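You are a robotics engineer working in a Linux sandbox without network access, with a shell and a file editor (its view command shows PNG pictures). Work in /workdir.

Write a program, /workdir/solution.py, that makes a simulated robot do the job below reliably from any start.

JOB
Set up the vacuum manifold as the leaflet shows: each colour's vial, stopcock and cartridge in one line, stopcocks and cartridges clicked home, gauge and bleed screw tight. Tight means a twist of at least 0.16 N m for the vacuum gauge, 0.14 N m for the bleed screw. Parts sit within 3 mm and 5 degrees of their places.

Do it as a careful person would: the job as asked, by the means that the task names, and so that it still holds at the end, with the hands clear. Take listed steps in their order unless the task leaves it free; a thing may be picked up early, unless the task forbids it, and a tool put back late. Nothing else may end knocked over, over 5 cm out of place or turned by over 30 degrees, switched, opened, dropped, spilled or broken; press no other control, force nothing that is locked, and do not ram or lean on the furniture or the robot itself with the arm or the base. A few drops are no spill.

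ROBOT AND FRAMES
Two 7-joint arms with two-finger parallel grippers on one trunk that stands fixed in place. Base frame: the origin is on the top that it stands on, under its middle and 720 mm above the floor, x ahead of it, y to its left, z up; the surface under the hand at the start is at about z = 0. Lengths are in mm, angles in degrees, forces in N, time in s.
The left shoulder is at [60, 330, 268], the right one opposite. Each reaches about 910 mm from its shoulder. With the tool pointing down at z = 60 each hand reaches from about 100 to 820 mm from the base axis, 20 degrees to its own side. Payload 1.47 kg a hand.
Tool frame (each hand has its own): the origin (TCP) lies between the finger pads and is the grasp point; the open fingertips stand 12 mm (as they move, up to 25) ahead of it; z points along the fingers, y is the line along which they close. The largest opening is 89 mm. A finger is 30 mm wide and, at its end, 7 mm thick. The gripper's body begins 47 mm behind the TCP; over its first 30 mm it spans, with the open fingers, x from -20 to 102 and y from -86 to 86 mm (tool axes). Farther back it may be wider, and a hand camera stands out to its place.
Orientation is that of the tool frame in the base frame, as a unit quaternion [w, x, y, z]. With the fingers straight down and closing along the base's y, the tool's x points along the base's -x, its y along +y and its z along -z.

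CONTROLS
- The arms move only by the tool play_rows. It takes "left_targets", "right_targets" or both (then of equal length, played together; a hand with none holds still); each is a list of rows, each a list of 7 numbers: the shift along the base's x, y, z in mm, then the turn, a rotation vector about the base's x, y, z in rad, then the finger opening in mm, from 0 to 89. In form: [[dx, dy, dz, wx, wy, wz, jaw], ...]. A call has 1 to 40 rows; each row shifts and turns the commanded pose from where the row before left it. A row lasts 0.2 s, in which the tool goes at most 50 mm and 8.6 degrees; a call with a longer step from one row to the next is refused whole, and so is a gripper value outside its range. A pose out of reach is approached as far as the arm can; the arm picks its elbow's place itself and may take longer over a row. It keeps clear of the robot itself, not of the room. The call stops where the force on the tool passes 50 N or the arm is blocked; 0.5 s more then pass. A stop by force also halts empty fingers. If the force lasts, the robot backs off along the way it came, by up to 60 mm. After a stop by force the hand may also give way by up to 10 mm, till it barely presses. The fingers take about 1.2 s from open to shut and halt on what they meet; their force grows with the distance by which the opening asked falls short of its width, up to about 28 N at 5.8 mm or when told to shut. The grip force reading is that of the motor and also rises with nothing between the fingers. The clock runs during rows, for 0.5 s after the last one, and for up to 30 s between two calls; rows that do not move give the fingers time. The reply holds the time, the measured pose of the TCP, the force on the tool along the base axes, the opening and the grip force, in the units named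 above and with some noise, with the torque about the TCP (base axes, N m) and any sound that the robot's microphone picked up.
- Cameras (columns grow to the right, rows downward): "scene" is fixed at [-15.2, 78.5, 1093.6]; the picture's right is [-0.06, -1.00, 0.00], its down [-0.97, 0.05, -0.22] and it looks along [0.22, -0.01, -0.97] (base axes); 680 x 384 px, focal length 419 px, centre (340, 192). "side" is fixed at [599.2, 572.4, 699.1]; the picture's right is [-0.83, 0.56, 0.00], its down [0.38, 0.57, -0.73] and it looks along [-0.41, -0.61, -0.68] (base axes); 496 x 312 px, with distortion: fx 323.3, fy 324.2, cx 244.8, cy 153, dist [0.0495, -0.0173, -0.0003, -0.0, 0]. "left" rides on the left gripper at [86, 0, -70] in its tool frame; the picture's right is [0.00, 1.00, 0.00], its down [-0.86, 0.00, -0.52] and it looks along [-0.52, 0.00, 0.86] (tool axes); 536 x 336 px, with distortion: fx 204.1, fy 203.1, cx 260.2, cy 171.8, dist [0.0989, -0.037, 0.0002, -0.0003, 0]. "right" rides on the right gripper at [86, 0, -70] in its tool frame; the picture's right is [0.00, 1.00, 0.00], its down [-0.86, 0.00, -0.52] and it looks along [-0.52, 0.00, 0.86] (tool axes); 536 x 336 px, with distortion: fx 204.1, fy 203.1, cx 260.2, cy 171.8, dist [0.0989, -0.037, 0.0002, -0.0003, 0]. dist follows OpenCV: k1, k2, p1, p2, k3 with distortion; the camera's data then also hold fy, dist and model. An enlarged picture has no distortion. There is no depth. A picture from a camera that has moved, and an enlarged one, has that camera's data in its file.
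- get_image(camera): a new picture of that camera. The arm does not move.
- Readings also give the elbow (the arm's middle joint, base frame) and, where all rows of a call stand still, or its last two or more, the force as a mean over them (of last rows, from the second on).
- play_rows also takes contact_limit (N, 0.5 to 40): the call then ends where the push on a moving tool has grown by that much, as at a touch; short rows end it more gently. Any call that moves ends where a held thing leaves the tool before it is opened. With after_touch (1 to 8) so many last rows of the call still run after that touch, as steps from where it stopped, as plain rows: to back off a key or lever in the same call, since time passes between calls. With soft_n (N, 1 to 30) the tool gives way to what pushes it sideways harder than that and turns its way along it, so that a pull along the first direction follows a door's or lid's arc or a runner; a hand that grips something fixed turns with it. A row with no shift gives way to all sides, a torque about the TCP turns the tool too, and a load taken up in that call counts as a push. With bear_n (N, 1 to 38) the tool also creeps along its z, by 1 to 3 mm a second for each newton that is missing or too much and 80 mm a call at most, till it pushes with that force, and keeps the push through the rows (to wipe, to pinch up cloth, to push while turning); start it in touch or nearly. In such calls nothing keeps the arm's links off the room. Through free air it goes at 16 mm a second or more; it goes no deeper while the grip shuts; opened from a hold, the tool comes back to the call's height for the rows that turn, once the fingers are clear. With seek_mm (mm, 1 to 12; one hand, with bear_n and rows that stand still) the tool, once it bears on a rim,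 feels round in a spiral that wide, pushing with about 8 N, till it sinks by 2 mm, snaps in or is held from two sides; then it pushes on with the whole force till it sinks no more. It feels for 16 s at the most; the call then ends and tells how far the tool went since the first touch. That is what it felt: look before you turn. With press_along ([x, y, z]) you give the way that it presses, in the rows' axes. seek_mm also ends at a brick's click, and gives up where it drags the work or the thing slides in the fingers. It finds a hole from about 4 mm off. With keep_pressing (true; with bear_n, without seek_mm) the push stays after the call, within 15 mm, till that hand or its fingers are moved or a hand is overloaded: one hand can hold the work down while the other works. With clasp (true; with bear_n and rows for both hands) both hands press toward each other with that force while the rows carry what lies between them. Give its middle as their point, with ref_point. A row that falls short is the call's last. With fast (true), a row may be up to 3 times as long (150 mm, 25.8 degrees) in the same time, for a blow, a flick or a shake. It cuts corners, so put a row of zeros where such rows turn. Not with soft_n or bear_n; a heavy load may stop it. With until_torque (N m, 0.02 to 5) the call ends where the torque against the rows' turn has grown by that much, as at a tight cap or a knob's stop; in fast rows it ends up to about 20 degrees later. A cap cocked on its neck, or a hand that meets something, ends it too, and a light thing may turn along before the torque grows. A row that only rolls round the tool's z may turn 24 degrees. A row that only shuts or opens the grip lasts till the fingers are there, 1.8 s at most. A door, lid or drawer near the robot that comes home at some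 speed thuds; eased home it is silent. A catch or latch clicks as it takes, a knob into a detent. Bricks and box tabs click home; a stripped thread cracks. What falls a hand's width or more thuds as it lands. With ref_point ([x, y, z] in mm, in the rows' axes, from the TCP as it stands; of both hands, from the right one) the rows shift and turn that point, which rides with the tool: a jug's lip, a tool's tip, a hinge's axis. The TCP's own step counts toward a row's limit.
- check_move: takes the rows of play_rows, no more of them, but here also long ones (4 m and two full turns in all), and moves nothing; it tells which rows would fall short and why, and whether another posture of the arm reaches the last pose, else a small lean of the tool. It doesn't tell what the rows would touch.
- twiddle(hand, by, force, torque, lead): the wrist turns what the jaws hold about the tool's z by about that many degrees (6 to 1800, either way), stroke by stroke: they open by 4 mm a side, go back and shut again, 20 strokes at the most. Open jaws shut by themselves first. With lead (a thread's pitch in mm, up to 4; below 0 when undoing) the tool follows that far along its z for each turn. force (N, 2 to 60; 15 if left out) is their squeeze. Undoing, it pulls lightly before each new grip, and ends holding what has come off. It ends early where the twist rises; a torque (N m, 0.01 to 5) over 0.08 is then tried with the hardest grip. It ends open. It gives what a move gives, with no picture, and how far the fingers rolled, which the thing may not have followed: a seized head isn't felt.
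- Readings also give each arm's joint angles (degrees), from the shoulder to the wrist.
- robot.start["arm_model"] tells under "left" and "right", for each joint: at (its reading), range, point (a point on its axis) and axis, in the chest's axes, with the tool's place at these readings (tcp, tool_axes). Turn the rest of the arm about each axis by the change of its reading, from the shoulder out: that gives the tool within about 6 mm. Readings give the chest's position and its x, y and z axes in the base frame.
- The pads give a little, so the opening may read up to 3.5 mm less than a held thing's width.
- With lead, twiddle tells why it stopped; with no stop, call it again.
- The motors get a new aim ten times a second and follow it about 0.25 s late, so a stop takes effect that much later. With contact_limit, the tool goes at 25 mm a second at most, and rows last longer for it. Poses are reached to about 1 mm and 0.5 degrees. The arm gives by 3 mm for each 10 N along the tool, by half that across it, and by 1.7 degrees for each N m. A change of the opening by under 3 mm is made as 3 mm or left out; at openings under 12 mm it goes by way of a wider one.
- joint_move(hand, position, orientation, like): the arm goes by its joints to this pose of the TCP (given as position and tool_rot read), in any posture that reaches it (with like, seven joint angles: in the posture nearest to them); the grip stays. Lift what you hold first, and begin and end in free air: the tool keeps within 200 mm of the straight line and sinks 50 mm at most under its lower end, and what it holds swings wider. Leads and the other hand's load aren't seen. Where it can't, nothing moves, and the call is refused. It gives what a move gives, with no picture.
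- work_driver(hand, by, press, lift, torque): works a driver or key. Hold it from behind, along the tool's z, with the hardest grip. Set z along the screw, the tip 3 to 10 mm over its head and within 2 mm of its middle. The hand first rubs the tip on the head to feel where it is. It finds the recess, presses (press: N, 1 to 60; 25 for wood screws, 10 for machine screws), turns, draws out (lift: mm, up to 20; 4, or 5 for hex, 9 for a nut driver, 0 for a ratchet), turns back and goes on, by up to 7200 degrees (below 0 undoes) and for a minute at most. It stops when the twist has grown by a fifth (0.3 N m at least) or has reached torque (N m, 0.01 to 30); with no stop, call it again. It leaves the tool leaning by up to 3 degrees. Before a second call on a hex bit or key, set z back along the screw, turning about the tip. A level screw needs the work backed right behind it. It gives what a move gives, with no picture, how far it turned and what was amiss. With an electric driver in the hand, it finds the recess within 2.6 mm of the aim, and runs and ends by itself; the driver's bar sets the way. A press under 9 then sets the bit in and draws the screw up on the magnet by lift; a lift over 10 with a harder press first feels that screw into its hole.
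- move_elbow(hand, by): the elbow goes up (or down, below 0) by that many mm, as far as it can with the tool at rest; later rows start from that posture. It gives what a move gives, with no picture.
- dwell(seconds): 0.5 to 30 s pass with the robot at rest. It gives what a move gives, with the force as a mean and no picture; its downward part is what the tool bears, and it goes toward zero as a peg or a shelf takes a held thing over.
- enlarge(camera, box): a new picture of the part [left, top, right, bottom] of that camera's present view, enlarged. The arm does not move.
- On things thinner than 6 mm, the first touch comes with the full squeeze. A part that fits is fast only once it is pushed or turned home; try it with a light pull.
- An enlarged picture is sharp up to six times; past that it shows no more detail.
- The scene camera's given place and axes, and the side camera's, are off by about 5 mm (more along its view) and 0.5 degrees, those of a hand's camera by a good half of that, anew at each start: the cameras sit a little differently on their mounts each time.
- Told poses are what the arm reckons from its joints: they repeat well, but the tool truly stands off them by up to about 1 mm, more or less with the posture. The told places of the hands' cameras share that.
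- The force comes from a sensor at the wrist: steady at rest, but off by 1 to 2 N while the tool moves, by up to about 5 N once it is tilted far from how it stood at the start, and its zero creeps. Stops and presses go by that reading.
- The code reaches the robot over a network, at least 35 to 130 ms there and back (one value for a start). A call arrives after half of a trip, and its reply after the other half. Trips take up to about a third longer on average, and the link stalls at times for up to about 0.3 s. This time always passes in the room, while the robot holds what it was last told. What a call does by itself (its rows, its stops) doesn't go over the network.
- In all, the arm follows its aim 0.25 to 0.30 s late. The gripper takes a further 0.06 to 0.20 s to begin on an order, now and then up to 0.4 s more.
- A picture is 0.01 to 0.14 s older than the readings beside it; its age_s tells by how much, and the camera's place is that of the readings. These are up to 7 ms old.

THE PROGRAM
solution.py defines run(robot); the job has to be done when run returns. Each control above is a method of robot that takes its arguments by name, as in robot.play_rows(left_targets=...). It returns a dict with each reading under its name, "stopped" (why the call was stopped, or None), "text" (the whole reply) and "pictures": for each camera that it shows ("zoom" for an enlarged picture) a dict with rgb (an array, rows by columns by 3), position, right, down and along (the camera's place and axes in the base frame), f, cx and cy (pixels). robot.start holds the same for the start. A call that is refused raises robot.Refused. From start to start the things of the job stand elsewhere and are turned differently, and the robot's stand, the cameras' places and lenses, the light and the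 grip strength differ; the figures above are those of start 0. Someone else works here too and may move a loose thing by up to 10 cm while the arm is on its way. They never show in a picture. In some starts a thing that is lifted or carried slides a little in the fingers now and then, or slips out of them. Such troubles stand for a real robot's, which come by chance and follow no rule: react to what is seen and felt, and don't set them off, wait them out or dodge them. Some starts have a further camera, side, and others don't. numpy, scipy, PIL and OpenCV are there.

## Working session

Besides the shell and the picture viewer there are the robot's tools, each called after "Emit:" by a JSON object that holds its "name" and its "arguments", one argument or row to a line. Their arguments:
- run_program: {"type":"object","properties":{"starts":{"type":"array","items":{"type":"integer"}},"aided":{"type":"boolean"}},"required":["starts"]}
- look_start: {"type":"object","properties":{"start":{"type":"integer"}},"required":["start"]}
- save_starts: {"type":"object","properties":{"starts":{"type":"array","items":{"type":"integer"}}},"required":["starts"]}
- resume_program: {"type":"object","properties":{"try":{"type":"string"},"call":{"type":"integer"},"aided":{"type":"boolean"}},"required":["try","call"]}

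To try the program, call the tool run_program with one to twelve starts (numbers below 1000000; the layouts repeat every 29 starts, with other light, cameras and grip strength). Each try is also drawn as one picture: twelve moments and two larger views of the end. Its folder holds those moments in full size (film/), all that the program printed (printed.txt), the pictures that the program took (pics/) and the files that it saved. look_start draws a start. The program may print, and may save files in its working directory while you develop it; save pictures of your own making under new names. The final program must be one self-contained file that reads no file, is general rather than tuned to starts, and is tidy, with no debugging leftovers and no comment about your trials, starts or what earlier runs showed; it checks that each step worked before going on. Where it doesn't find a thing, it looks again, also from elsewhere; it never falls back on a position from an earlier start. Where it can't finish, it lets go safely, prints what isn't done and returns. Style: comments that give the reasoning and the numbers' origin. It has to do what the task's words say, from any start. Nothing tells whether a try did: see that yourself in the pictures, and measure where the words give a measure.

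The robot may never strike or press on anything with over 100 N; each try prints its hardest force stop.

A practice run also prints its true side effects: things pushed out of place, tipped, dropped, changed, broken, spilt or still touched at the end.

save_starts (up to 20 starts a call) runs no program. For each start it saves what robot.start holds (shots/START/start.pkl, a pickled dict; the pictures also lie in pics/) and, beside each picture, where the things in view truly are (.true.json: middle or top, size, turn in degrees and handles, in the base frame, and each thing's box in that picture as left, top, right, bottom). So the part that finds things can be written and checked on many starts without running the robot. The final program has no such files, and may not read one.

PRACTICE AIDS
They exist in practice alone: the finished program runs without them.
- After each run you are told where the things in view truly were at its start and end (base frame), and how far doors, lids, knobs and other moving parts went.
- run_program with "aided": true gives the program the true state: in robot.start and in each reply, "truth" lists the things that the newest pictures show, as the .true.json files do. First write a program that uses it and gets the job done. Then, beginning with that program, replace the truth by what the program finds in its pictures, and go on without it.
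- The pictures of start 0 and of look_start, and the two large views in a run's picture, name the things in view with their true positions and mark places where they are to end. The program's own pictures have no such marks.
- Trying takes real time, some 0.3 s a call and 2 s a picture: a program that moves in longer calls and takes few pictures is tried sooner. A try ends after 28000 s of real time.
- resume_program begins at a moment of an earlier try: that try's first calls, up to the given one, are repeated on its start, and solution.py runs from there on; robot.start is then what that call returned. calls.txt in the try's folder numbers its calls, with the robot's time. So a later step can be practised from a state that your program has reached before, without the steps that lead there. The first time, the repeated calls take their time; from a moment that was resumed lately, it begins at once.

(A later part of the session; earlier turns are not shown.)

```bash
cd /workdir; cat dev/src/05_scout*
```

```text
# ---------------------------------------------------------------------------------------------
# Finding things
# ---------------------------------------------------------------------------------------------

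BENCH = ((-60, 700), (-760, 820))       # the part of the bench that the arms can reach, x and y
SURE = 0.5                              # a fit to the wrong patch seldom meets half its edges
IN_RING = 0.37                          # an empty ring meets under a third of a vial's


def turned_copies(pose, axis, angles, about=(0, 0, 0)):
    """The pose turned by each angle round an axis in the base frame, through a point of its own."""
    pivot = place(pose, about)
    return [frame(pivot) @ frame(axes=turn(axis, a)) @ frame(-pivot) @ pose for a in angles]


class Scout:
    """Keeps the room's things up to date from the hand cameras."""

    def __init__(self, room, arms):
        self.room, self.arms = room, arms
        self.tank = Thing("tank", TANK)
        self.holders = [Thing("fittings holder", FITTINGS_HOLDER), Thing("vial holder", VIAL_HOLDER)]
        self.leaflets = [Thing("leaflet", LEAFLET) for _ in range(2)]
        self.wall = Thing("wall", Shape(Solid((0, 300), (-1500, 1500), (0, 1500))))
        self.lid = Part("lid")
        self.parts = ([Part(kind, c) for kind in ("vial", "stopcock", "cartridge") for c in COLOURS]
                      + [Part("gauge"), Part("bleed")])
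        self.home = set()       # the parts that have been set in
        room.things += [self.wall, self.tank, self.lid, *self.holders, *self.leaflets, *self.parts]

    def loose(self):
        return [p for p in self.parts if p not in self.home and all(p is not a.load for a in self.arms)]

    def seat(self, part, spin):
        """The part's pose when it is home."""
        return self.tank.pose @ frame(part.line + part.seat * Z, turn(Z, spin))

    def screens(self):
        """What is known well enough to count on its hiding what lies behind it."""
        return [t for t in dict.fromkeys((self.tank, self.lid, *self.holders, *self.home)) if t.pose is not None]

    # -- in pictures

    def find_line(self, thing, views):
        """The tank or the lid, from any two of its coloured places at the right distance."""
        floors = [0] if thing is self.tank else [LID_HEIGHT] if thing in self.home else [0, LID_HEIGHT + 3]
        found = []
        for view, floor in itertools.product(views, floors):
            heights = dict.fromkeys(COLOURS, RING_HEIGHT if thing is self.tank else floor + PORT_HEIGHT - 4)
            for part in self.home if thing is self.tank or floor else ():       # these stand on its places
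                if part.colour:
                    heights[part.colour] = max(heights[part.colour], part.seat + part.spot)
            spots = [(LINE[c], view.at_height(ray, heights[c]) * (1, 1, 0)) for c in COLOURS for ray in view.patches(c)]
            poses = []
            for (a, p), (b, q) in itertools.combinations(spots, 2):
                if a[0] < b[0] and abs(norm(q - p) / (b[0] - a[0]) - 1) < 0.15:
                    axes = axes_along(Z, q - p)
                    poses.append(frame(((p + q) - axes @ (a + b)) / 2 + floor * Z, axes))
            found += [fit([view], thing.shape, pose, LEVEL, screens=self.home) for pose in poses[:40]]
        score, pose = max(found, key=lambda f: f[0], default=(0, None))
        note('find_line', thing.name, score, pose)  # DEV
        return pose if score > 0.4 else None

    def find_furniture(self, views):
        """The leaflets by their bright lower edges, the fittings holder by its outline."""
        holder, feet, plates = self.holders[0], [], []
        foot = Solid((-1, 1), (-210, 210), (0, 0))
        for view in views:
            for pose in view.outlines(foot, "white", ((380, 800), (-1150, 750)), 4, range(-12, 13, 2), 6,
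                                      lambda normal: normal[0] < 0):
                face = pose @ frame(axes=turn(Z, -90) @ turn(X, LEAFLET_SLOPE))
                along = [shifted(face, face[:3, 0] * k) for k in range(-120, 121, 15)]
                feet.append(fit([view], LEAFLET, along, LEVEL, reaches=(10, 8, 5, 3))[1])
            for pose in view.outlines(holder.shape.solids[0], "dark", BENCH, 4, range(0, 180, 5), 4):
                plates += turned_copies(pose, Z, (0, 90, 180, 270))
        feet = [fit(views, LEAFLET, pose, LEVEL, reaches=(8, 5, 3)) for pose in feet]
        for leaflet in self.leaflets:
            score, pose = max(feet, key=lambda f: f[0], default=(0, None))
            if score > 0.08:
                leaflet.pose = pose
                feet = [f for f in feet if abs(f[1][1, 3] - pose[1, 3]) > 400]
            note('leaflet', score, pose)  # DEV
        # The leaflets are tents, 193 mm deep, that stand against the wall.
        self.wall.pose = frame(X * (min([t.pose[0, 3] for t in self.leaflets if t.pose is not None] + [510]) + 180))
        if plates:
            score, pose = fit(views, holder.shape, plates, LEVEL, reaches=(8, 8, 5, 3, 2))
            holder.pose = pose if score > 0.25 else holder.pose
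            note('holder', score, pose)  # DEV

    def floors(self, view, ray):
        """The heights that a part seen along this ray may rest on; none if the ray ends out of
        reach, on a leaflet, on the wall or on the robot."""
        way = np.linspace(view.eye, view.at_height(ray, 12), 100)
        if min(norm((way[-1] - arm.shoulder)[:2]) for arm in self.arms) > 760:
            return []
        for thing in self.leaflets + self.room.things[:5]:
            if thing.pose is not None and thing.distance(way).min() < -4:
                return []
        tops = [(self.holders[0], 16), (self.holders[1], 25), (self.tank, RING_HEIGHT), (self.lid, 14)]
        heights = [(t, t.pose[2, 3] + top) for t, top in tops if t.pose is not None]
        return [0] + [h for t, h in heights if t.distance(view.at_height(ray, h - 2)) < 0]

    def resting(self, part, spot_at, floors):
        """For each way to rest, the poses to try; spot_at gives the spot's place for its height."""
        for (axes, height), floor in itertools.product(part.rests, floors):
            if floor + height >= 0:
                spot = floor + height + axes[2, 2] * part.spot
                if abs(axes[2, 2]) < 0.9 or part.kind == "stopcock":
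                    yield [frame(spot_at(spot) - part.spot * a[:, 2], a)
                           for a in (turn(Z, yaw) @ axes for yaw in range(0, 360, 30))]
                else:       # seen from above, a patch's middle tells its height only roughly
                    yield [frame([*spot_at(spot + k)[:2], floor + height], axes) for k in (-9, -3, 3, 9)]

    def rays(self, part, view):
        """Rays to whatever might be this part."""
        if part.colour:
            return view.patches(part.colour)
        corners = [view.at_height(view.ray(c), 0)[:2] for c in itertools.product(*zip((0, 0), view.size))]
        area = np.clip(np.array([np.min(corners, 0), np.max(corners, 0)]).T, *np.array(BENCH).T[..., None])
        if np.diff(area).min() < 50:
            return []
        top = part.shape.solids[-1]
        rounds = view.outlines(top, "any", area, 1.25, count=int(np.prod(np.diff(area)) / 5e4) + 4)
        rays = [unit(place(pose, top.middle) - view.eye) for pose in rounds]
        if part.kind == "gauge":    # on its side it shows its brass stem, 20 mm from the drum's middle
            rays += [unit(view.at_height(ray, 20) + turn(Z, yaw) @ X * 20 - view.eye)
                     for ray in view.patches("yellow") for yaw in range(0, 360, 30)
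                     if feature(view.sample(view.pixel(view.at_height(ray, 20) + turn(Z, yaw) @ X * 17)[None, None]),
                                "dark") > feature(np.median(view.rgb[::8, ::8], (0, 1)), "dark") + 3]
        return rays

    def sightings(self, part, views):
        """Where the part may rest, best first: a merit, the pose, and the line of sight to it."""
        found = []
        for k, view in enumerate(views):
            for ray in self.rays(part, view):
                for poses in self.resting(part, lambda height: view.at_height(ray, height), self.floors(view, ray)):
                    score, pose = fit([view], part.shape, poses, LEVEL, reaches=(6, 5, 3, 1.5))
                    found.append((score, pose, k))
        rated = []
        for score, pose, k in found:
            # Only the right way to rest puts the part in the same place in another view too.
            spot = place(pose, part.spot * Z)
            support = max([s for s, other, j in found if j != k and norm(place(other, part.spot * Z) - spot) < 7] + [0])
            rated.append((score + 0.5 * support, pose,
                          spot + np.arange(-60, 200, 3.0)[:, None] * unit(views[k].eye - spot)))
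        best = []
        for sighting in sorted(rated, key=lambda r: -r[0]):
            if len(best) < 8 and all(norm(place(sighting[1] - b[1], part.shape.middle)) > 20 for b in best):
                best.append(sighting)
        return best

    def find_leads(self, parts, views):
        """Give each part the likeliest resting poses that the views suggest, best first.

        A patch in a picture is one thing only, so parts that look alike are sought together, and
        the part with the clearest lead claims its patch first.
        """
        rivals = {p: self.sightings(p, views) for p in self.loose() if p.colour in [q.colour for q in parts]}
        taken = self.accounted_for(*rivals)
        while rivals:
            ranked = {part: sorted([(merit - 0.5 * any(self.explains(t, part, way) for t in taken), pose)
                                    for merit, pose, way in seen] + [(0, None)] * 2, key=lambda r: -r[0])
                      for part, seen in rivals.items()}
            part = max(ranked, key=lambda p: 2 * ranked[p][0][0] - ranked[p][1][0])
            part.leads = [pose for merit, pose in ranked[part][:3] if merit > 0.3]
            taken += [Thing(part.name, part.shape, pose) for pose in part.leads[:1]]
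            note('leads', part.name, [(round(float(m), 2), place(p, part.shape.middle).round().tolist()) for m, p in ranked[part][:3] if p is not None])  # DEV
            del rivals[part]

    def accounted_for(self, *sought):
        """The things whose places are known, and which might be taken for those that are sought."""
        things = (self.tank, self.lid, *self.parts, *(arm.base for arm in self.arms))
        return [t for t in things if t.pose is not None and t not in sought]

    @staticmethod
    def explains(thing, part, way):
        """Whether this line of sight meets the thing where it might be mistaken for the part."""
        if norm(way - thing.middle).min() > thing.shape.radius + 5:
            return False
        local = place(inverse(thing.pose), way)
        return any(s.distance(local).min() < 3 for s in thing.shape.solids
                   if not part.colour or s.look == part.colour)

    def spots(self, part, views):
        """Where the part's spot may be: where both views' rays meet, or where either sees it rest."""
        if not part.colour:
            return [place(s[1], part.spot * Z) for view in views for s in self.sightings(part, [view])[:2]]
        (a, b), found = views, []
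        for u, v in itertools.product(a.patches(part.colour), b.patches(part.colour)):
            (s, t), *_ = np.linalg.lstsq(np.c_[u, -v], b.eye - a.eye, rcond=None)
            spot = (a.eye + s * u + b.eye + t * v) / 2
            if norm(a.eye + s * u - spot) < 4 and -5 < spot[2] < 200:
                found.append(spot)
        return found

    def fit_at(self, part, spot, views):
        """The score and the pose of the part with its spot about here, however it lies."""
        slants = [turn(Z, yaw) @ turn(X, slope) for slope in range(0, 181, 30)
                  for yaw in range(0, 360, 30 if slope % 180 else 360)]
        rolls = range(0, 360, 60 if part.kind == "stopcock" else 360)
        poses = [frame(spot - axes[:, 2] * part.spot, axes @ turn(Z, roll)) for axes in slants for roll in rolls]
        screens = self.screens()
        score, pose = fit(views, part.shape, poses, screens=screens)
        if place(pose, part.skin)[:, 2].min() < -4:     # nothing lies in the bench
            score = 0
        else:
            spot = place(pose, part.spot * Z)
        # A plain rest, where it agrees, is the more exact: the bench's height is known.
        floors = self.floors(views[0], unit(spot - views[0].eye)) or [0]
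        poses = sum(self.resting(part, lambda height: np.r_[spot[:2], height], floors), [])
        rest_score, rest = fit(views, part.shape, poses, LEVEL, screens=screens)
        note('  fit_at', part.name, score, pose, rest_score, rest)  # DEV
        agrees = angle(rest[:3, 2], pose[:3, 2]) < 12 and norm(place(rest, part.spot * Z) - spot) < 3.5
        if agrees or rest_score > score - 0.06:
            return max(score, rest_score), rest
        if part.kind == "stopcock":
            # A lever that is out of sight would suit any picture, but it can't be in the bench.
            rolled = [p for p in turned_copies(pose, pose[:3, 2], range(0, 360, 15))
                      if place(p, (11, 0, 16))[2] > 1]
            pose = fit(views, part.shape, rolled or [pose], screens=screens, reaches=(2, 2, 1.2))[1]
        return score, pose

    def fit_in_ring(self, vial, views):
        """The score and the pose of a vial in its ring, about which it can lean by 10 degrees."""
        seat = self.seat(vial, 0)
        poses = [seat] + [turned_copies(seat, turn(Z, yaw) @ X, [7], vial.shape.middle)[0] for yaw in range(0, 360, 60)]
        score, pose = fit(views, vial.shape, poses, (0.7, 0.7, 0.5, 8, 8, 1), screens=self.screens(), reaches=(3, 3, 2, 1.2))
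        note('in_ring', vial.name, score, pose, error(vial, pose))  # DEV
        return score, pose

    def locate(self, part, views):
        """The part's pose from two views; None unless it suits them better than any look-alike."""
        rivals = [p for p in self.loose() if p is not part and p.colour == part.colour]
        known = self.accounted_for(part, *rivals)
        found = []
        for spot in self.spots(part, views):
            score, pose = self.fit_at(part, spot, views)
            ways = [spot + np.arange(-15, 15, 3.0)[:, None] * unit(v.eye - spot) for v in views]
            twice = any(all(self.explains(t, part, way) for way in ways) for t in known)
            found.append((score - 0.2 * twice, score, pose, spot))
        found.sort(key=lambda f: -f[0])
        sure = SURE + 0.1 * (part.kind == "bleed")      # any edge at all may pass for one of bare steel
        for merit, score, pose, spot in found:
            others = [self.fit_at(rival, spot, views)[0] for rival in rivals] if merit > sure else []
            note('locate', part.name, merit, pose, 'rivals', np.array(others), error(part, pose))  # DEV
            if merit > sure and score > max(others, default=0):
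< truncated lines 249-261 >
...eens())
        note('track', thing.name, score, pose, 'moved', norm(place(pose, thing.shape.middle) - thing.middle), error(thing, pose))  # DEV
        if score > least:
            thing.pose = pose
        return score > least

    def calibrate(self, views):
        """Find how each hand camera truly sits, from the tank's rings seen from all round.

        The unknowns are each camera's shift and turn, the tank's place, and for each view a
        small shift of its own for the arm's error. Their spreads are those stated for the robot.
        """
        cameras, tank = [arm.camera for arm in self.arms], self.tank
        spreads = np.r_[np.tile(np.r_[3, 3, 4, np.radians([0.35] * 3)], 2), 30, 30, 1, [0.5] * 3 * len(views)]
        total = np.zeros(len(spreads))
        for reach in (12, 10, 8, 5, 3, 2, 1.2, 1.2):
            normal, pull = np.diag(spreads ** -2.0), -total / spreads ** 2
            for k, view in enumerate(views):
                own = slice(15 + 3 * k, 18 + 3 * k)
                _, points, across, offset, sure, step, _ = find_edges(
                    view, TANK, shifted(tank.pose, total[own])[None], reach)
                slope, c, axes = np.zeros((len(points), len(spreads))), 6 * cameras.index(view.camera), view.pose[:3, :3]
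                slope[:, c:c + 6] = -np.c_[across @ axes, np.cross(points - view.eye, across) @ axes]
                slope[:, 12:15] = np.c_[across[:, :2], np.cross(points - tank.middle, across)[:, 2]]
                slope[:, own] = across
                weight = sure ** 2 / (1 + (offset / (2 * step)) ** 2) ** 2 / (2 * step) ** 2
                normal += slope.T @ (weight[:, None] * slope)
                pull += slope.T @ (weight * offset)
            move = np.linalg.solve(normal, pull)
            total += move
            for camera, m in zip(cameras, move[:12].reshape(2, 6)):
                camera.correction = camera.correction @ frame(m[:3], Rotation.from_rotvec(m[3:]).as_matrix())
            tank.pose = frame(tank.pose[:3, 3] + (*move[12:14], 0), turn(Z, np.degrees(move[14])) @ tank.pose[:3, :3])
        note('calib', total[:3], np.degrees(total[3:6]), total[6:9], np.degrees(total[9:12]), tank.pose, total[15:])  # DEV

    # -- with the arms

    def go_and_see(self, arm, point, wish=lambda tool, sight: 0, through=(), reach=260, slant=25):
        """Bring the arm's camera to where it sees the point well; says whether it could.

        wish adds a cost for a tool pose and for the line from the point to the camera, which is
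        best slant degrees off the upright. The point stays within 32 degrees of the tool's z, where
        the fingers never hide it.
        """
        options, now = [], arm.pose
        for yaw, lean, inward, aside in itertools.product(range(0, 360, 30), (0, 22, -18, -36), (6, 32), (-25, 0, 25)):
            axes = pointing_down(yaw, lean)
            sight = -axes @ unit([-np.tan(np.radians(inward)), np.tan(np.radians(aside)), 1])
            tool = frame(point + reach * sight - axes @ CAMERA_PLACE, axes)
            cost = wish(tool, sight) + abs(lean) / 50 + abs(angle(sight, Z) - slant) / 40
            if cost < np.inf and angle(sight, Z) < slant + 23:
                effort = norm(tool[:3, 3] - now[:3, 3]) / 500 + angle(axes[:, 0], now[:3, 0]) / 150
                options.append((cost + effort, cost, tool, sight))
        usable, outline = [], arm.outline()
        for _, cost, tool, sight in sorted(options, key=lambda o: o[0]):
            way = point + np.arange(20, reach, 10.0)[:, None] * sight
            sight_gap, points = self.room.distance(way, through).min(), place(tool, outline)
            if sight_gap > 2 and points[:, 2].min() > 110 and self.room.distance(points, (arm.load,)).min() > 18:
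                q = arm.posture(tool)
                if q is not None:
                    cost += max(22 - sight_gap, 0) / 6 + arm.strain(q) + 0.4 * np.abs(q - arm.joints).max()
                    usable.append((cost, q, way))
            if len(usable) == 24:
                break
        for _, q, way in sorted(usable, key=lambda u: u[0])[:4]:
            try:
                if arm.other.clearance_from(way) < 70 and not arm.other.load:
                    arm.other.park()
                arm.travel(q)
                return True
            except NoWay:
                continue
        return False

    def overview(self, arm, y, yaw):
        """A wide view from over the leaflet's height; the camera looks across the bench's middle."""
        toward_camera = pointing_down(yaw)[:, 0]
        for draw in (0, 0.3, 0.6):      # nearer to the easy spot in front of the arm, if need be
            spot = (1 - draw) * (np.array([350, y, 435]) + 80 * toward_camera) + draw * (arm.shoulder + (340, 0, 160))
            q = arm.posture(frame(spot, pointing_down(yaw)))
            if q is not None:
                try:
                    if arm.other.clearance_from(spot[None]) < 250 and not arm.other.load:
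                        arm.other.park()
                    arm.travel(q)
                    break
                except NoWay:
                    continue
        return arm.camera.panorama()

    def overviews(self, round_):
        """Two wide views by each free hand. Each round takes them from other places."""
        middle = 0 if self.tank.pose is None else self.tank.pose[1, 3] - 55
        spread, yaws = ((240, (180, 0)), (400, (150, 30)), (120, (230, 310)))[round_ % 3]
        return [self.overview(arm, middle + arm.side * spread, yaw)
                for yaw in yaws for arm in self.arms if not arm.load]

    def survey(self):
        """Find everything and calibrate the cameras; says whether the tank was found."""
        views = []
        for round_ in range(3):
            views += self.overviews(round_)
            self.tank.pose = self.find_line(self.tank, views)
            if self.tank.pose is not None:
                break
        else:
            return False
        self.find_furniture(views)
        self.lid.pose = self.find_line(self.lid, views)
        close, rings = [], place(self.tank.pose, (0, -6, RING_HEIGHT))
        for arm in self.arms:
            # A camera's offset turns with the hand, so it shows between views of unlike heading.
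            headings = [X, -X]
            for _ in range(4):
                def new_heading(tool, sight):
                    steep = abs(sight @ self.tank.pose[:3, 1]) < 0.35      # over the long walls
                    return 2 * (not steep) - min(angle(tool[:3, 0], h) for h in headings) / 15
                if self.go_and_see(arm, rings, new_heading, (self.tank,), 230):
                    close.append(arm.camera.look(rings, 190))
                    headings.append(arm.pose[:3, 0])
        self.calibrate(views + close)
        self.find_furniture(views)
        self.lid.pose = self.find_line(self.lid, views)
        self.take_stock(views)
        return True

    def take_stock(self, views):
        """Put each loose part where the wide views suggest, and the vials' holder under them."""
        self.find_leads(self.loose(), views)
        for part in self.loose():
            part.pose = part.leads[0] if part.leads else None
        feet = [p.pose[:3, 3] for p in self.loose() if p.kind == "vial" and p.pose is not None and p.pose[2, 2] > 0.9]
        if len(feet) > 1:
            holder, axes = self.holders[1], axes_along(Z, np.linalg.svd(feet - np.mean(feet, 0))[2][0])
            poses = [frame(np.mean(feet, 0) * (1, 1, 0) + k * axes[:, 0], axes) for k in (0, -23, 23)]
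            holder.pose = max((fit([v], holder.shape, poses, LEVEL) for v in views), key=lambda f: f[0])[1]
            note('vial holder', holder.pose, poses[0])  # DEV

    def close_views(self, arm, point, through, span=150):
        """Two views of a point, at least 28 degrees apart so that they tell its height."""
        views = []

        def apart(tool, sight):
            return np.inf if any(angle(sight, v.eye - point) < 28 for v in views) else 0

        for _ in range(2):
            for eye in (arm, arm.other):
                if not eye.load and self.go_and_see(eye, point, apart, through):
                    views.append(eye.camera.look(point, span))
                    break
        return views

    def examine(self, part, arm):
        """Find the part exactly: where it was last, then round there, then on the whole bench."""
        for round_ in range(4):
            guesses = ([part.pose] if part.pose is not None else []) + part.leads
            visited = []
            while guesses and len(visited) < 4:
                part.pose, part.leads = guesses.pop(0), []
                point = part.middle
                if any(norm(point - v) < 25 for v in visited):
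                    continue
                visited.append(point)
                views = self.close_views(arm, point, (part,), 260 if part is self.lid else 150)
                if len(views) < 2:
                    continue
                pose = self.find_line(part, views) if part is self.lid else self.locate(part, views)
                if pose is not None:
                    part.pose, part.leads = pose, []
                    self.check_neighbours(part, views)
                    return
                # It may have been moved by a hand's width or have rolled, so look wider from here.
                guesses = part.leads + self.guesses(part, [views[-1].camera.panorama()]) + guesses
            part.pose = None
            if round_ < 3:
                part.leads = self.guesses(part, self.overviews(round_))
        raise Setback(f"the {part.name} can't be found")

    def guesses(self, part, views):
        if part is self.lid:
            return [pose for pose in [self.find_line(part, views)] if pose is not None]
        self.find_leads([part], views)
        return part.leads[:2]

    def check_neighbours(self, part, views):
        """The fingers pass within millimetres of what lies next to the part, so refit that too."""
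        for thing in self.loose() + self.holders:
            if thing is part or thing.pose is None or thing.distance(part.middle) > part.shape.radius + 45:
                continue
            if thing in self.holders:
                self.track(thing, views, (3, 3, 0.05, 0.05, 0.05, 1), 0.25)
            elif all(v.shows(thing.middle) for v in views):
                pose = self.locate(thing, views)
                thing.pose = thing.pose if pose is None else pose


    # -- the manifold, and what a hand holds

    def follow(self, arm, point):
        """Correct the manifold's pose from where the arm is; it is loose, and may have been moved."""
        top = self.lid if self.lid in self.home else self.tank
        before = top.pose
        if not self.track(top, [arm.camera.look(point, 170)], least=0.3):
            for round_ in range(4):
                pose = self.find_line(top, self.overviews(round_ - 1) if round_ else [arm.camera.panorama()])
                if pose is not None:
                    top.pose = pose
                    break
            else:
                raise Setback(f"the {top.name} can't be found")
            before = None
        self.tank.pose = levelled(top.pose, 0)
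        for part in self.home:
            part.pose = self.seat(part, part.spins[0])
        if before is None or norm(place(top.pose @ inverse(before), point) - point) > 8:
            raise Setback("the manifold has moved")

    def fit_grip(self, arm, views):
        """Correct the held part's pose in the hand; gives how far its ends were off, or None.

        Between flat pads it can only slide along them and swivel about the line of closing. One
        view tells little along its own line of sight, so that way it is then left as it is.
        """
        part, tool = arm.load, arm.pose
        pose = tool @ arm.grip
        axes = axes_along(views[0].eye - place(pose, part.shape.middle), tool[:3, 1])
        single = len(views) == 1 and part is not self.lid
        stray = np.array((1, 6, 0.2, 10, 1, 1) if single else (1.5, 6, 6, 10, 3, 3))
        poses = [shifted(p, k * axes[:, 1]) for k in (0, -5, 5)
                 for p in turned_copies(pose, tool[:3, 1], (0, -12, 12, -25, 25), part.stem + part.length * Z)]
        screens = self.screens()
        score, found = fit(views, part.shape, pose, stray * (1, 1, 1, 0.3, 1, 1), axes, screens, (3, 2, 1.2))
        other_score, other = fit(views, part.shape, poses, stray, axes, screens)
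        if other_score > score + 0.08:
            score, found = other_score, other
        if len(views) > 1:      # the two arms' errors differ, so the hand that is to act has the last word
            found = fit(views[:1], part.shape, found, (2, 2, 0.2, 1, 1, 1), axes, screens, (3, 2, 1.2))[1]
        if part.kind == "stopcock":     # it may also have rolled, which only its lever shows
            poses = turned_copies(found, found[:3, 2], sorted(range(-48, 49, 4), key=abs))
            for shape, play in ((LEVER, 0.05), (part.shape, 0.5)):
                poses = found = fit(views, shape, poses, (play,) * 5 + (5,), found[:3, :3], screens, (1.2, 1.2))[1]
        if len(part.spins) > 1:     # a round part shows no turn about its axis
            found = frame(found[:3, 3], axes_along(found[:3, 2], pose[:3, 0]))
        ends = np.array([(0, 0, 0), (0, 0, part.length)])
        note('fit_grip', part.name, len(views), score, 'tip,top moved', place(inverse(tool) @ found, ends) - place(arm.grip, ends), 'grip', inverse(tool) @ found, error(part, found))  # DEV
        if score < 0.33:
            return None
        arm.grip = inverse(tool) @ found
        return norm(place(found, ends) - place(pose, ends)).max()

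    def look_at_load(self, eye, arm):
        return eye.camera.look(place(arm.pose @ arm.grip, arm.load.shape.middle), 2 * arm.load.shape.radius + 45)

    def check_grip(self, arm):
        """See how the part sits in the hand. If it has slid, the other camera gives the depth."""
        own = self.look_at_load(arm, arm)
        moved = self.fit_grip(arm, [own])
        if moved is None or (moved > 2 and arm.load is not self.lid):
            point = place(arm.pose @ arm.grip, 6 * Z)

            def from_behind(tool, sight):
                """Square to the own camera's sight, and between the fingers."""
                hidden = hand_shape(arm.gap)[0].distance(
                    place(inverse(arm.pose), point + np.arange(5, 200, 5)[:, None] * sight)).min() < 2
                return np.inf if hidden else 3 * (abs(sight @ unit(own.eye - point)) + abs(sight @ arm.pose[:3, 1]))

            if self.go_and_see(arm.other, point, from_behind, reach=290, slant=50):
                moved = self.fit_grip(arm, [self.look_at_load(eye, arm) for eye in (arm, arm.other)])
                arm.other.park()
        if moved is None:
            raise Setback(f"the {arm.load.name} isn't seen in the hand")
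```

```bash
cd /workdir; cat dev/src/06_plan*
```

```text
# ---------------------------------------------------------------------------------------------
# Choosing grips and poses
# ---------------------------------------------------------------------------------------------

TORQUES = {"gauge": 0.22, "bleed": 0.20}    # N m: those asked for, and 0.06 for the sensor's error
ROOMY = 7                                   # how far each open finger stands off the part
LIFT = 28                                   # takes a part out of the deepest hole, the vials' 20 mm
PITCHES = (0, 6, -6, 12, -12, 20, -20, 30, -30, 42, -42, 55, -55)   # at 55 the hand nears the bench


def hold(part, axes, tips):
    """What the fingers get with these axes and their tips' middle here, both in the part's frame.

    Gives the grip, the width, how long the line of contact is, and how far the pads' nearest and
    farthest edges lie from the part's top; None if they miss or would meet something wider first.
    Pads that close askew to the axis only have to cover the part's middle.
    """
    skin, askew = (part.skin - tips) @ axes, abs(axes[2, 1]) > 0.05
    heights = np.arange(0, part.length + 0.1, 0.5)
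    line = (part.stem + heights[:, None] * Z - tips) @ axes
    inside = np.min([16 - np.abs(line[:, 0]), -line[:, 2], 32 + line[:, 2]], 0)     # of the pad's edges
    for start, end, width in [(part.spot - 1, part.spot + 1, 80)] if askew else part.grips:
        under = (np.abs(skin[:, :2]) < (15.5, width / 2 + 12)).all(1) & (skin[:, 2] < 0.5)
        stretch = (start <= heights) & (heights <= end)
        met = heights[stretch & (inside > 2)]
        if len(met) > 4 and under.any() and np.ptp(skin[under, 1]) < width + 1.5:
            low, high = skin[under, 1].min(), skin[under, 1].max()
            tool = frame(tips + axes @ (0, (low + high) / 2, -finger_reach(high - low)), axes)
            cover = min(2 * inside[stretch].min(), 16 - np.abs(line[stretch, 0]).max())
            return SimpleNamespace(
                grip=inverse(tool), width=high - low, contact=cover if askew else np.ptp(met),
                depth=part.length - heights[inside > 2][0] + 2, bare=part.length - part.skin[under, 2].max())
    return None


def top_hold(part, roll, depth):
    return hold(part, pointing_down(roll), part.stem + (part.length - depth) * Z)


class Planner:
    """Works out how to pick a part up, pass it over, set it in or lay it aside."""

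    def __init__(self, scout):
        self.scout, self.room, self.arms = scout, scout.room, scout.arms
        self.failures = []      # part, arm and tool pose of each attempt that went wrong
        self.known = {}         # slow answers, which hold till something is moved

    def once(self, key, work):
            self.known[key] = work()

    def postures(self, arm, way):
        """The postures down a way that leads out; ways within about 12 mm share them."""
        key = tuple(np.round(np.r_[way[0][:3, :2].ravel() * 20, way[0][:3, 3] / 12, way[-1][2, 3] / 12]))
        return self.once((arm, key), lambda: arm.postures(way[::-1]))

    def clearance(self, tool, points, part):
        return self.room.distance(place(tool, points), (part,), 20).min()

    def way_out(self, tool, points, part, step):
        """Poses from the tool's out to free air, by this step and then up; and their clearance."""
        way = [tool, shifted(tool, step)]
        gaps = [self.clearance(shifted(tool, step * k), points, part)
                for k in np.linspace(0, 1, int(norm(step) / 14) + 2)]
        for rise in range(18, 150, 18):
            if gaps[-1] > 14 or min(gaps) < 0 or (rise > 75 and gaps[-1] > 8):
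                break
            way.append(shifted(way[1], rise * Z))
            gaps.append(self.clearance(way[-1], points, part))
        return way[:2] + way[-1:], min(gaps)

    def distrust(self, part, arm, tool):
        """A cost for trying again what has gone wrong before."""
        return sum(1.5 for p, a, t in self.failures if p is part and a is arm
                   and norm(t[:3, 3] - tool[:3, 3]) < 40 and angle(t[:3, :3].T, tool[:3, :3].T).max() < 20)

    @staticmethod
    def slant_limit(part):
        """A screw is turned about the tool's axis. Other parts may be held somewhat aslant."""
        return 5 if part.kind in TORQUES else 31

    def seating(self, arm, part, grip, width):
        """How the arm sets the part in with this grip, or None."""
        # A stopcock's lever has to face the hand's camera, or it could not be aimed.
        if angle(grip[:3, 2], -Z) > self.slant_limit(part) or (part.kind == "stopcock" and grip[0, 0] < 0.6):
            return None
        rise = max(part.seat + part.mouth, 92) - part.seat + 20       # over its hole and the tank's rim
        # Round parts get their turn from the hand: count it from the line along which that closes.
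        start = np.degrees(np.arctan2(grip[1, 0], grip[1, 1])) if len(part.spins) > 1 else 0

        def option(spin, margin):
            yield 0.2 * (ROOMY - margin)
            tool = self.scout.seat(part, spin) @ inverse(grip)
            # Best with the fingers closing along the tank or across it, as they then have most room.
            yield abs((self.scout.tank.pose[:3, :3].T @ tool[:3, 1])[:2].prod()) + self.distrust(part, arm, tool)
            way, gap = self.way_out(tool, hand_shape(width + 2 * margin)[1], part, rise * Z)
            if gap < 1.2:
                return None
            yield 0.4 * (6 - gap)
            q = self.postures(arm, way)
            if q is None:
                return None
            yield arm.strain(q[-1]) - 0.3
            return SimpleNamespace(spin=spin, way=way, posture=q[0], margin=max(margin, 1.8))

        # Beside the gauge the fingers have just the room to come off the part.
        return cheapest(option(start + spin, margin) for spin in part.spins for margin in (ROOMY, 0))

    def meeting(self, giver, part, grip, width):
        """Where and how the other hand takes the part over by its top, or None."""
        taker, (giver_shape, giver_points) = giver.other, hand_shape(width + 2 * ROOMY)

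        def option(roll, depth):
            yield 0.15 * (part.head - depth)
            held = self.once((part, roll, depth), lambda: top_hold(part, roll, depth))
            relative, (shape, points) = grip @ inverse(held.grip), hand_shape(held.width + 2 * ROOMY)
            # The cameras see the part best, and are least in the way, from opposite sides.
            yield 0.4 * (1 - relative[2, 0])
            if min(giver_shape.distance(place(relative, points)).min(),
                   shape.distance(place(inverse(relative), giver_points)).min()) < 1.8:
                return None
            seating = self.once((taker, part, depth), lambda: self.seating(taker, part, held.grip, held.width))
            if seating is None:
                return None
            yield 0.5 * (seating.cost - 0.5)
            return list(self.venues(giver, part, grip, giver_points, held, relative))

        rolls = [180] if part.kind == "stopcock" else range(0, 360, 30)
        return cheapest((option(roll, depth) for roll in rolls for depth in range(part.head, 5, -2)), 25000)

    def venues(self, giver, part, grip, points, held, relative):
        """Options for the two hands to meet: in a V, each from its own side, low over the bench."""
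        taker, taking = giver.other, hand_shape(held.width + 2 * ROOMY)[1]
        # The V in the giver's frame: z is its middle, and x leads from the giver to the taker.
        vee = frame(place(grip, part.shape.middle), axes_along(-Z - relative[:3, 2] + 1e-3 * X, Z - relative[:3, 2]))

        def by_spot(spot):
            # What slips out should fall on the bench, and not far.
            over_tank = self.scout.tank.distance(np.array([*spot[:2], 50])) < 50
            yield abs(spot[0] - 330) / 200 + abs(spot[1]) / 400 + (spot[2] - 170) / 200 + 0.6 * over_tank
            return [by_turns(spot, *turns) for turns in itertools.product((0, 30, -30), (0, 30, -30), (0, 20, -20))
                    if np.count_nonzero(turns) < 3]

        def by_turns(spot, lean, yaw, tip):
            yield (abs(lean) + abs(yaw) + 1.5 * abs(tip)) / 60
            tool = frame(spot, turn(Z, yaw - 90 * giver.side) @ turn(X, lean) @ turn(Y, tip)) @ inverse(vee)
            goal = tool @ relative
            before, after = goal @ frame(-110 * Z), tool @ frame(-80 * Z)
            for pose, hand in ((tool, points), (goal, taking), (before, taking), (after, points)):
                if self.clearance(pose, hand[::3], part) < 20 or place(pose, hand)[:, 2].min() < 60:
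                    return None
            yield self.distrust(part, giver, tool)
            ours = self.postures(giver, [after, tool])
            theirs = ours and taker.postures([before, goal], ours[0])
            if not theirs:
                return None
            yield 0.5 * (giver.strain(ours[0]) + taker.strain(theirs[1]) - 2)
            return SimpleNamespace(held=held, postures=(ours[0], theirs[0]), tool=tool)

        return map(by_spot, itertools.product((330, 400, 260), range(-200, 201, 100), (170, 240, 320)))

    def picking(self, part, aside=False):
        """The best way to pick the part up where it lies, with what has to follow; or None."""
        pose, axis = part.pose, part.pose[:3, 2]
        standing, floor = abs(axis[2]) > 0.95, max(place(pose, part.skin)[:, 2].min(), 0)
        plain = top_hold(part, 180, part.head)
        setters = [] if aside else [arm for arm in self.arms if part.kind == "lid"
                                    or self.seating(arm, part, plain.grip, plain.width)]

        def by_direction(key, closing):
            if abs(closing[2]) > 0.44:      # beyond 26 degrees the lower finger can't get round the part
                return None
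            ahead = turn(closing, key[1]) @ unit(closing * closing[2] - Z)
            yield (angle(ahead, -Z) / 28) ** 2 + 3 * abs(closing[2])
            axes, slant = np.stack([np.cross(closing, ahead), closing, ahead], 1), angle(ahead, -axis)
            along = abs(closing @ axis)
            # A part that is held askew may twist in the fingers, the more so the less square it is.
            uses = [("lay aside", 8 + 4 * along * np.sqrt(1.001 - along ** 2), self.arms)]
            if along < 0.05 and slant < self.slant_limit(part):
                uses.append(("set in", slant / 20, setters))
            if along < 0.05 and slant > 60:
                uses.append(("pass", 1.5, [arm.other for arm in setters]))
            return [by_use(key, axes, margin, *use) for use in uses if use[2] for margin in (ROOMY, 3.5)]

        def by_use(key, axes, margin, use, cost, arms):
            yield cost + 0.2 * (ROOMY - margin)
            # The pads' middle is tried along the axis or, where they close askew, across the part.
            if abs(axes[:, 1] @ axis) < 0.05:
                width, span = part.grips[-1][2], part.length / 2 + 14
                anchors = place(pose, part.stem + (part.length / 2 + np.arange(-1, 1, 0.05)[:, None] * span) * Z)
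            else:
                width = part.length
                anchors = place(pose, part.spot * Z) + np.arange(-14, 15, 2)[:, None] * unit(np.cross(axes[:, 1], Z))
            # The pads reach up to 10 mm past the axis, and stay 1.2 mm over what the part rests on.
            sag = 15 * abs(axes[2, 0]) + (width / 2 + margin + 7) * abs(axes[2, 1])
            past = np.minimum((anchors[:, 2:] - floor - 1.2 - sag) / -axes[2, 2], 10)
            return [by_place((*key, k), axes, margin, use, arms, tips)
                    for k, tips in enumerate(anchors + past * axes[:, 2])]

        def by_place(key, axes, margin, use, arms, tips):
            held = hold(part, pose[:3, :3].T @ axes, place(inverse(pose), tips))
            if held is None or (use == "pass" and held.bare < 8):
                return None
            yield 0.15 * (10 - held.contact)
            if use == "set in" or standing and axis[2] > 0:
                yield 0.1 * abs(held.depth - part.head)
            else:       # near its middle, and with room over its top for the other hand
                yield 0.02 * abs(part.length - held.bare - held.depth)
                yield 0.3 * (part.head + 2.5 - held.bare) * (use == "pass")
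            tool, opening = pose @ inverse(held.grip), min(held.width + 2 * margin, 88)
            hand, points = hand_shape(opening)
            if self.clearance(tool, points, part) < 0.8 or hand.distance(place(held.grip, part.skin[::3])).min() < 1:
                return None
            way, gap = self.way_out(tool, points, part, -65 * axes[:, 2])
            gap = min(gap, self.clearance(shifted(tool, LIFT * Z), points, part))
            if gap < 0.8:
                return None
            yield 0.4 * (6 - gap) + 1.0 * (gap < 2)
            sight = np.linspace(part.middle, place(way[1], CAMERA_PLACE), 20)[2:]
            yield 0.6 * (self.room.distance(sight, (part,)).min() < 3)
            plan = dict(use=use, grip=held.grip, width=held.width, opening=opening, way=way)
            return [by_arm(key, SimpleNamespace(arm=arm, **plan)) for arm in arms]

        def by_arm(key, plan):
            arm = plan.arm
            yield self.distrust(part, arm, plan.way[0]) + (arm.side * pose[1, 3] < 0) * min(abs(pose[1, 3]) / 500, 0.2)
            q = self.postures(arm, plan.way)
            if q is None:
                return None
            plan.posture = q[0]
            yield arm.strain(q[-1]) - 0.5
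            if plan.use != "lay aside":
                work = self.seating if plan.use == "set in" else self.meeting
                alike = key[1:] if standing and len(part.spins) > 1 else key     # round parts have no heading
                sequel = self.once((arm, part, plan.use, alike), lambda: work(arm, part, plan.grip, plan.width))
                if sequel is None:
                    return None
                yield 0.5 * (sequel.cost - 2)
            return plan

        if standing:
            rolls = {"lid": (90, 270), "stopcock": range(0, 360, 90)}.get(part.kind, range(0, 360, 15))
            closings = [turn(axis, roll) @ pose[:3, 0] for roll in rolls]
        else:
            # Across the axis. Where a wall leaves no room for that: end to end or, if stubby, any way.
            across = unit(np.cross(axis, Z))
            closings = [turn(axis, roll) @ across for roll in range(0, 360, 9)] + [axis, -axis]
            closings += [turn(Z, yaw) @ across for yaw in range(0, 360, 15) if yaw % 90 and part.length < 40]
        return cheapest(by_direction((k, pitch), closing) for k, closing in enumerate(closings) for pitch in PITCHES)

    def staging(self, arm):
        """Where the arm can lay its load down: on a clear patch that both hands reach. Or None."""
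        part, points = arm.load, hand_shape(min(arm.gap + 2 * ROOMY, 89))[1]
        skin = place(arm.grip, part.skin[::3])
        # Lean the tool so that the part comes as near to a rest as it can.
        lean = min(range(-55, 56), key=lambda k: abs(k) / 20 + min(
            abs(angle(pointing_down(0, k) @ arm.grip[:3, 2], Z) - angle(axes[:, 2], Z))
            for axes, height in part.rests if height >= 0))

        def by_spot(spot):
            yield norm(spot - (320, 0, 0)) / 250 + (110 - self.room.distance(spot[None], (part,), 110)[0]) / 25
            return [by_yaw(spot, yaw) for yaw in range(0, 360, 45)]

        def by_yaw(spot, yaw):
            axes = pointing_down(yaw, lean)
            lowest = min((skin @ axes[2]).min(), (points @ axes[2]).min() - 1)
            tool = frame((spot - axes @ skin.mean(0)) * (1, 1, 0) - lowest * Z, axes)
            way, gap = self.way_out(tool, np.r_[points, skin], part, 60 * Z)
            if gap < 6:
                return None
            yield 0.1 * (20 - gap) + self.distrust(part, arm, tool)
            q = self.postures(arm, way)
            if q is None:
                return None
            yield arm.strain(q[-1]) - 0.5 + 0.1 * np.abs(q[0] - arm.joints).max()
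            return SimpleNamespace(way=way, posture=q[0])

        spots = np.array(list(itertools.product(range(160, 521, 30), range(-300, 301, 30), [8])), float)
        return cheapest(map(by_spot, spots))
```

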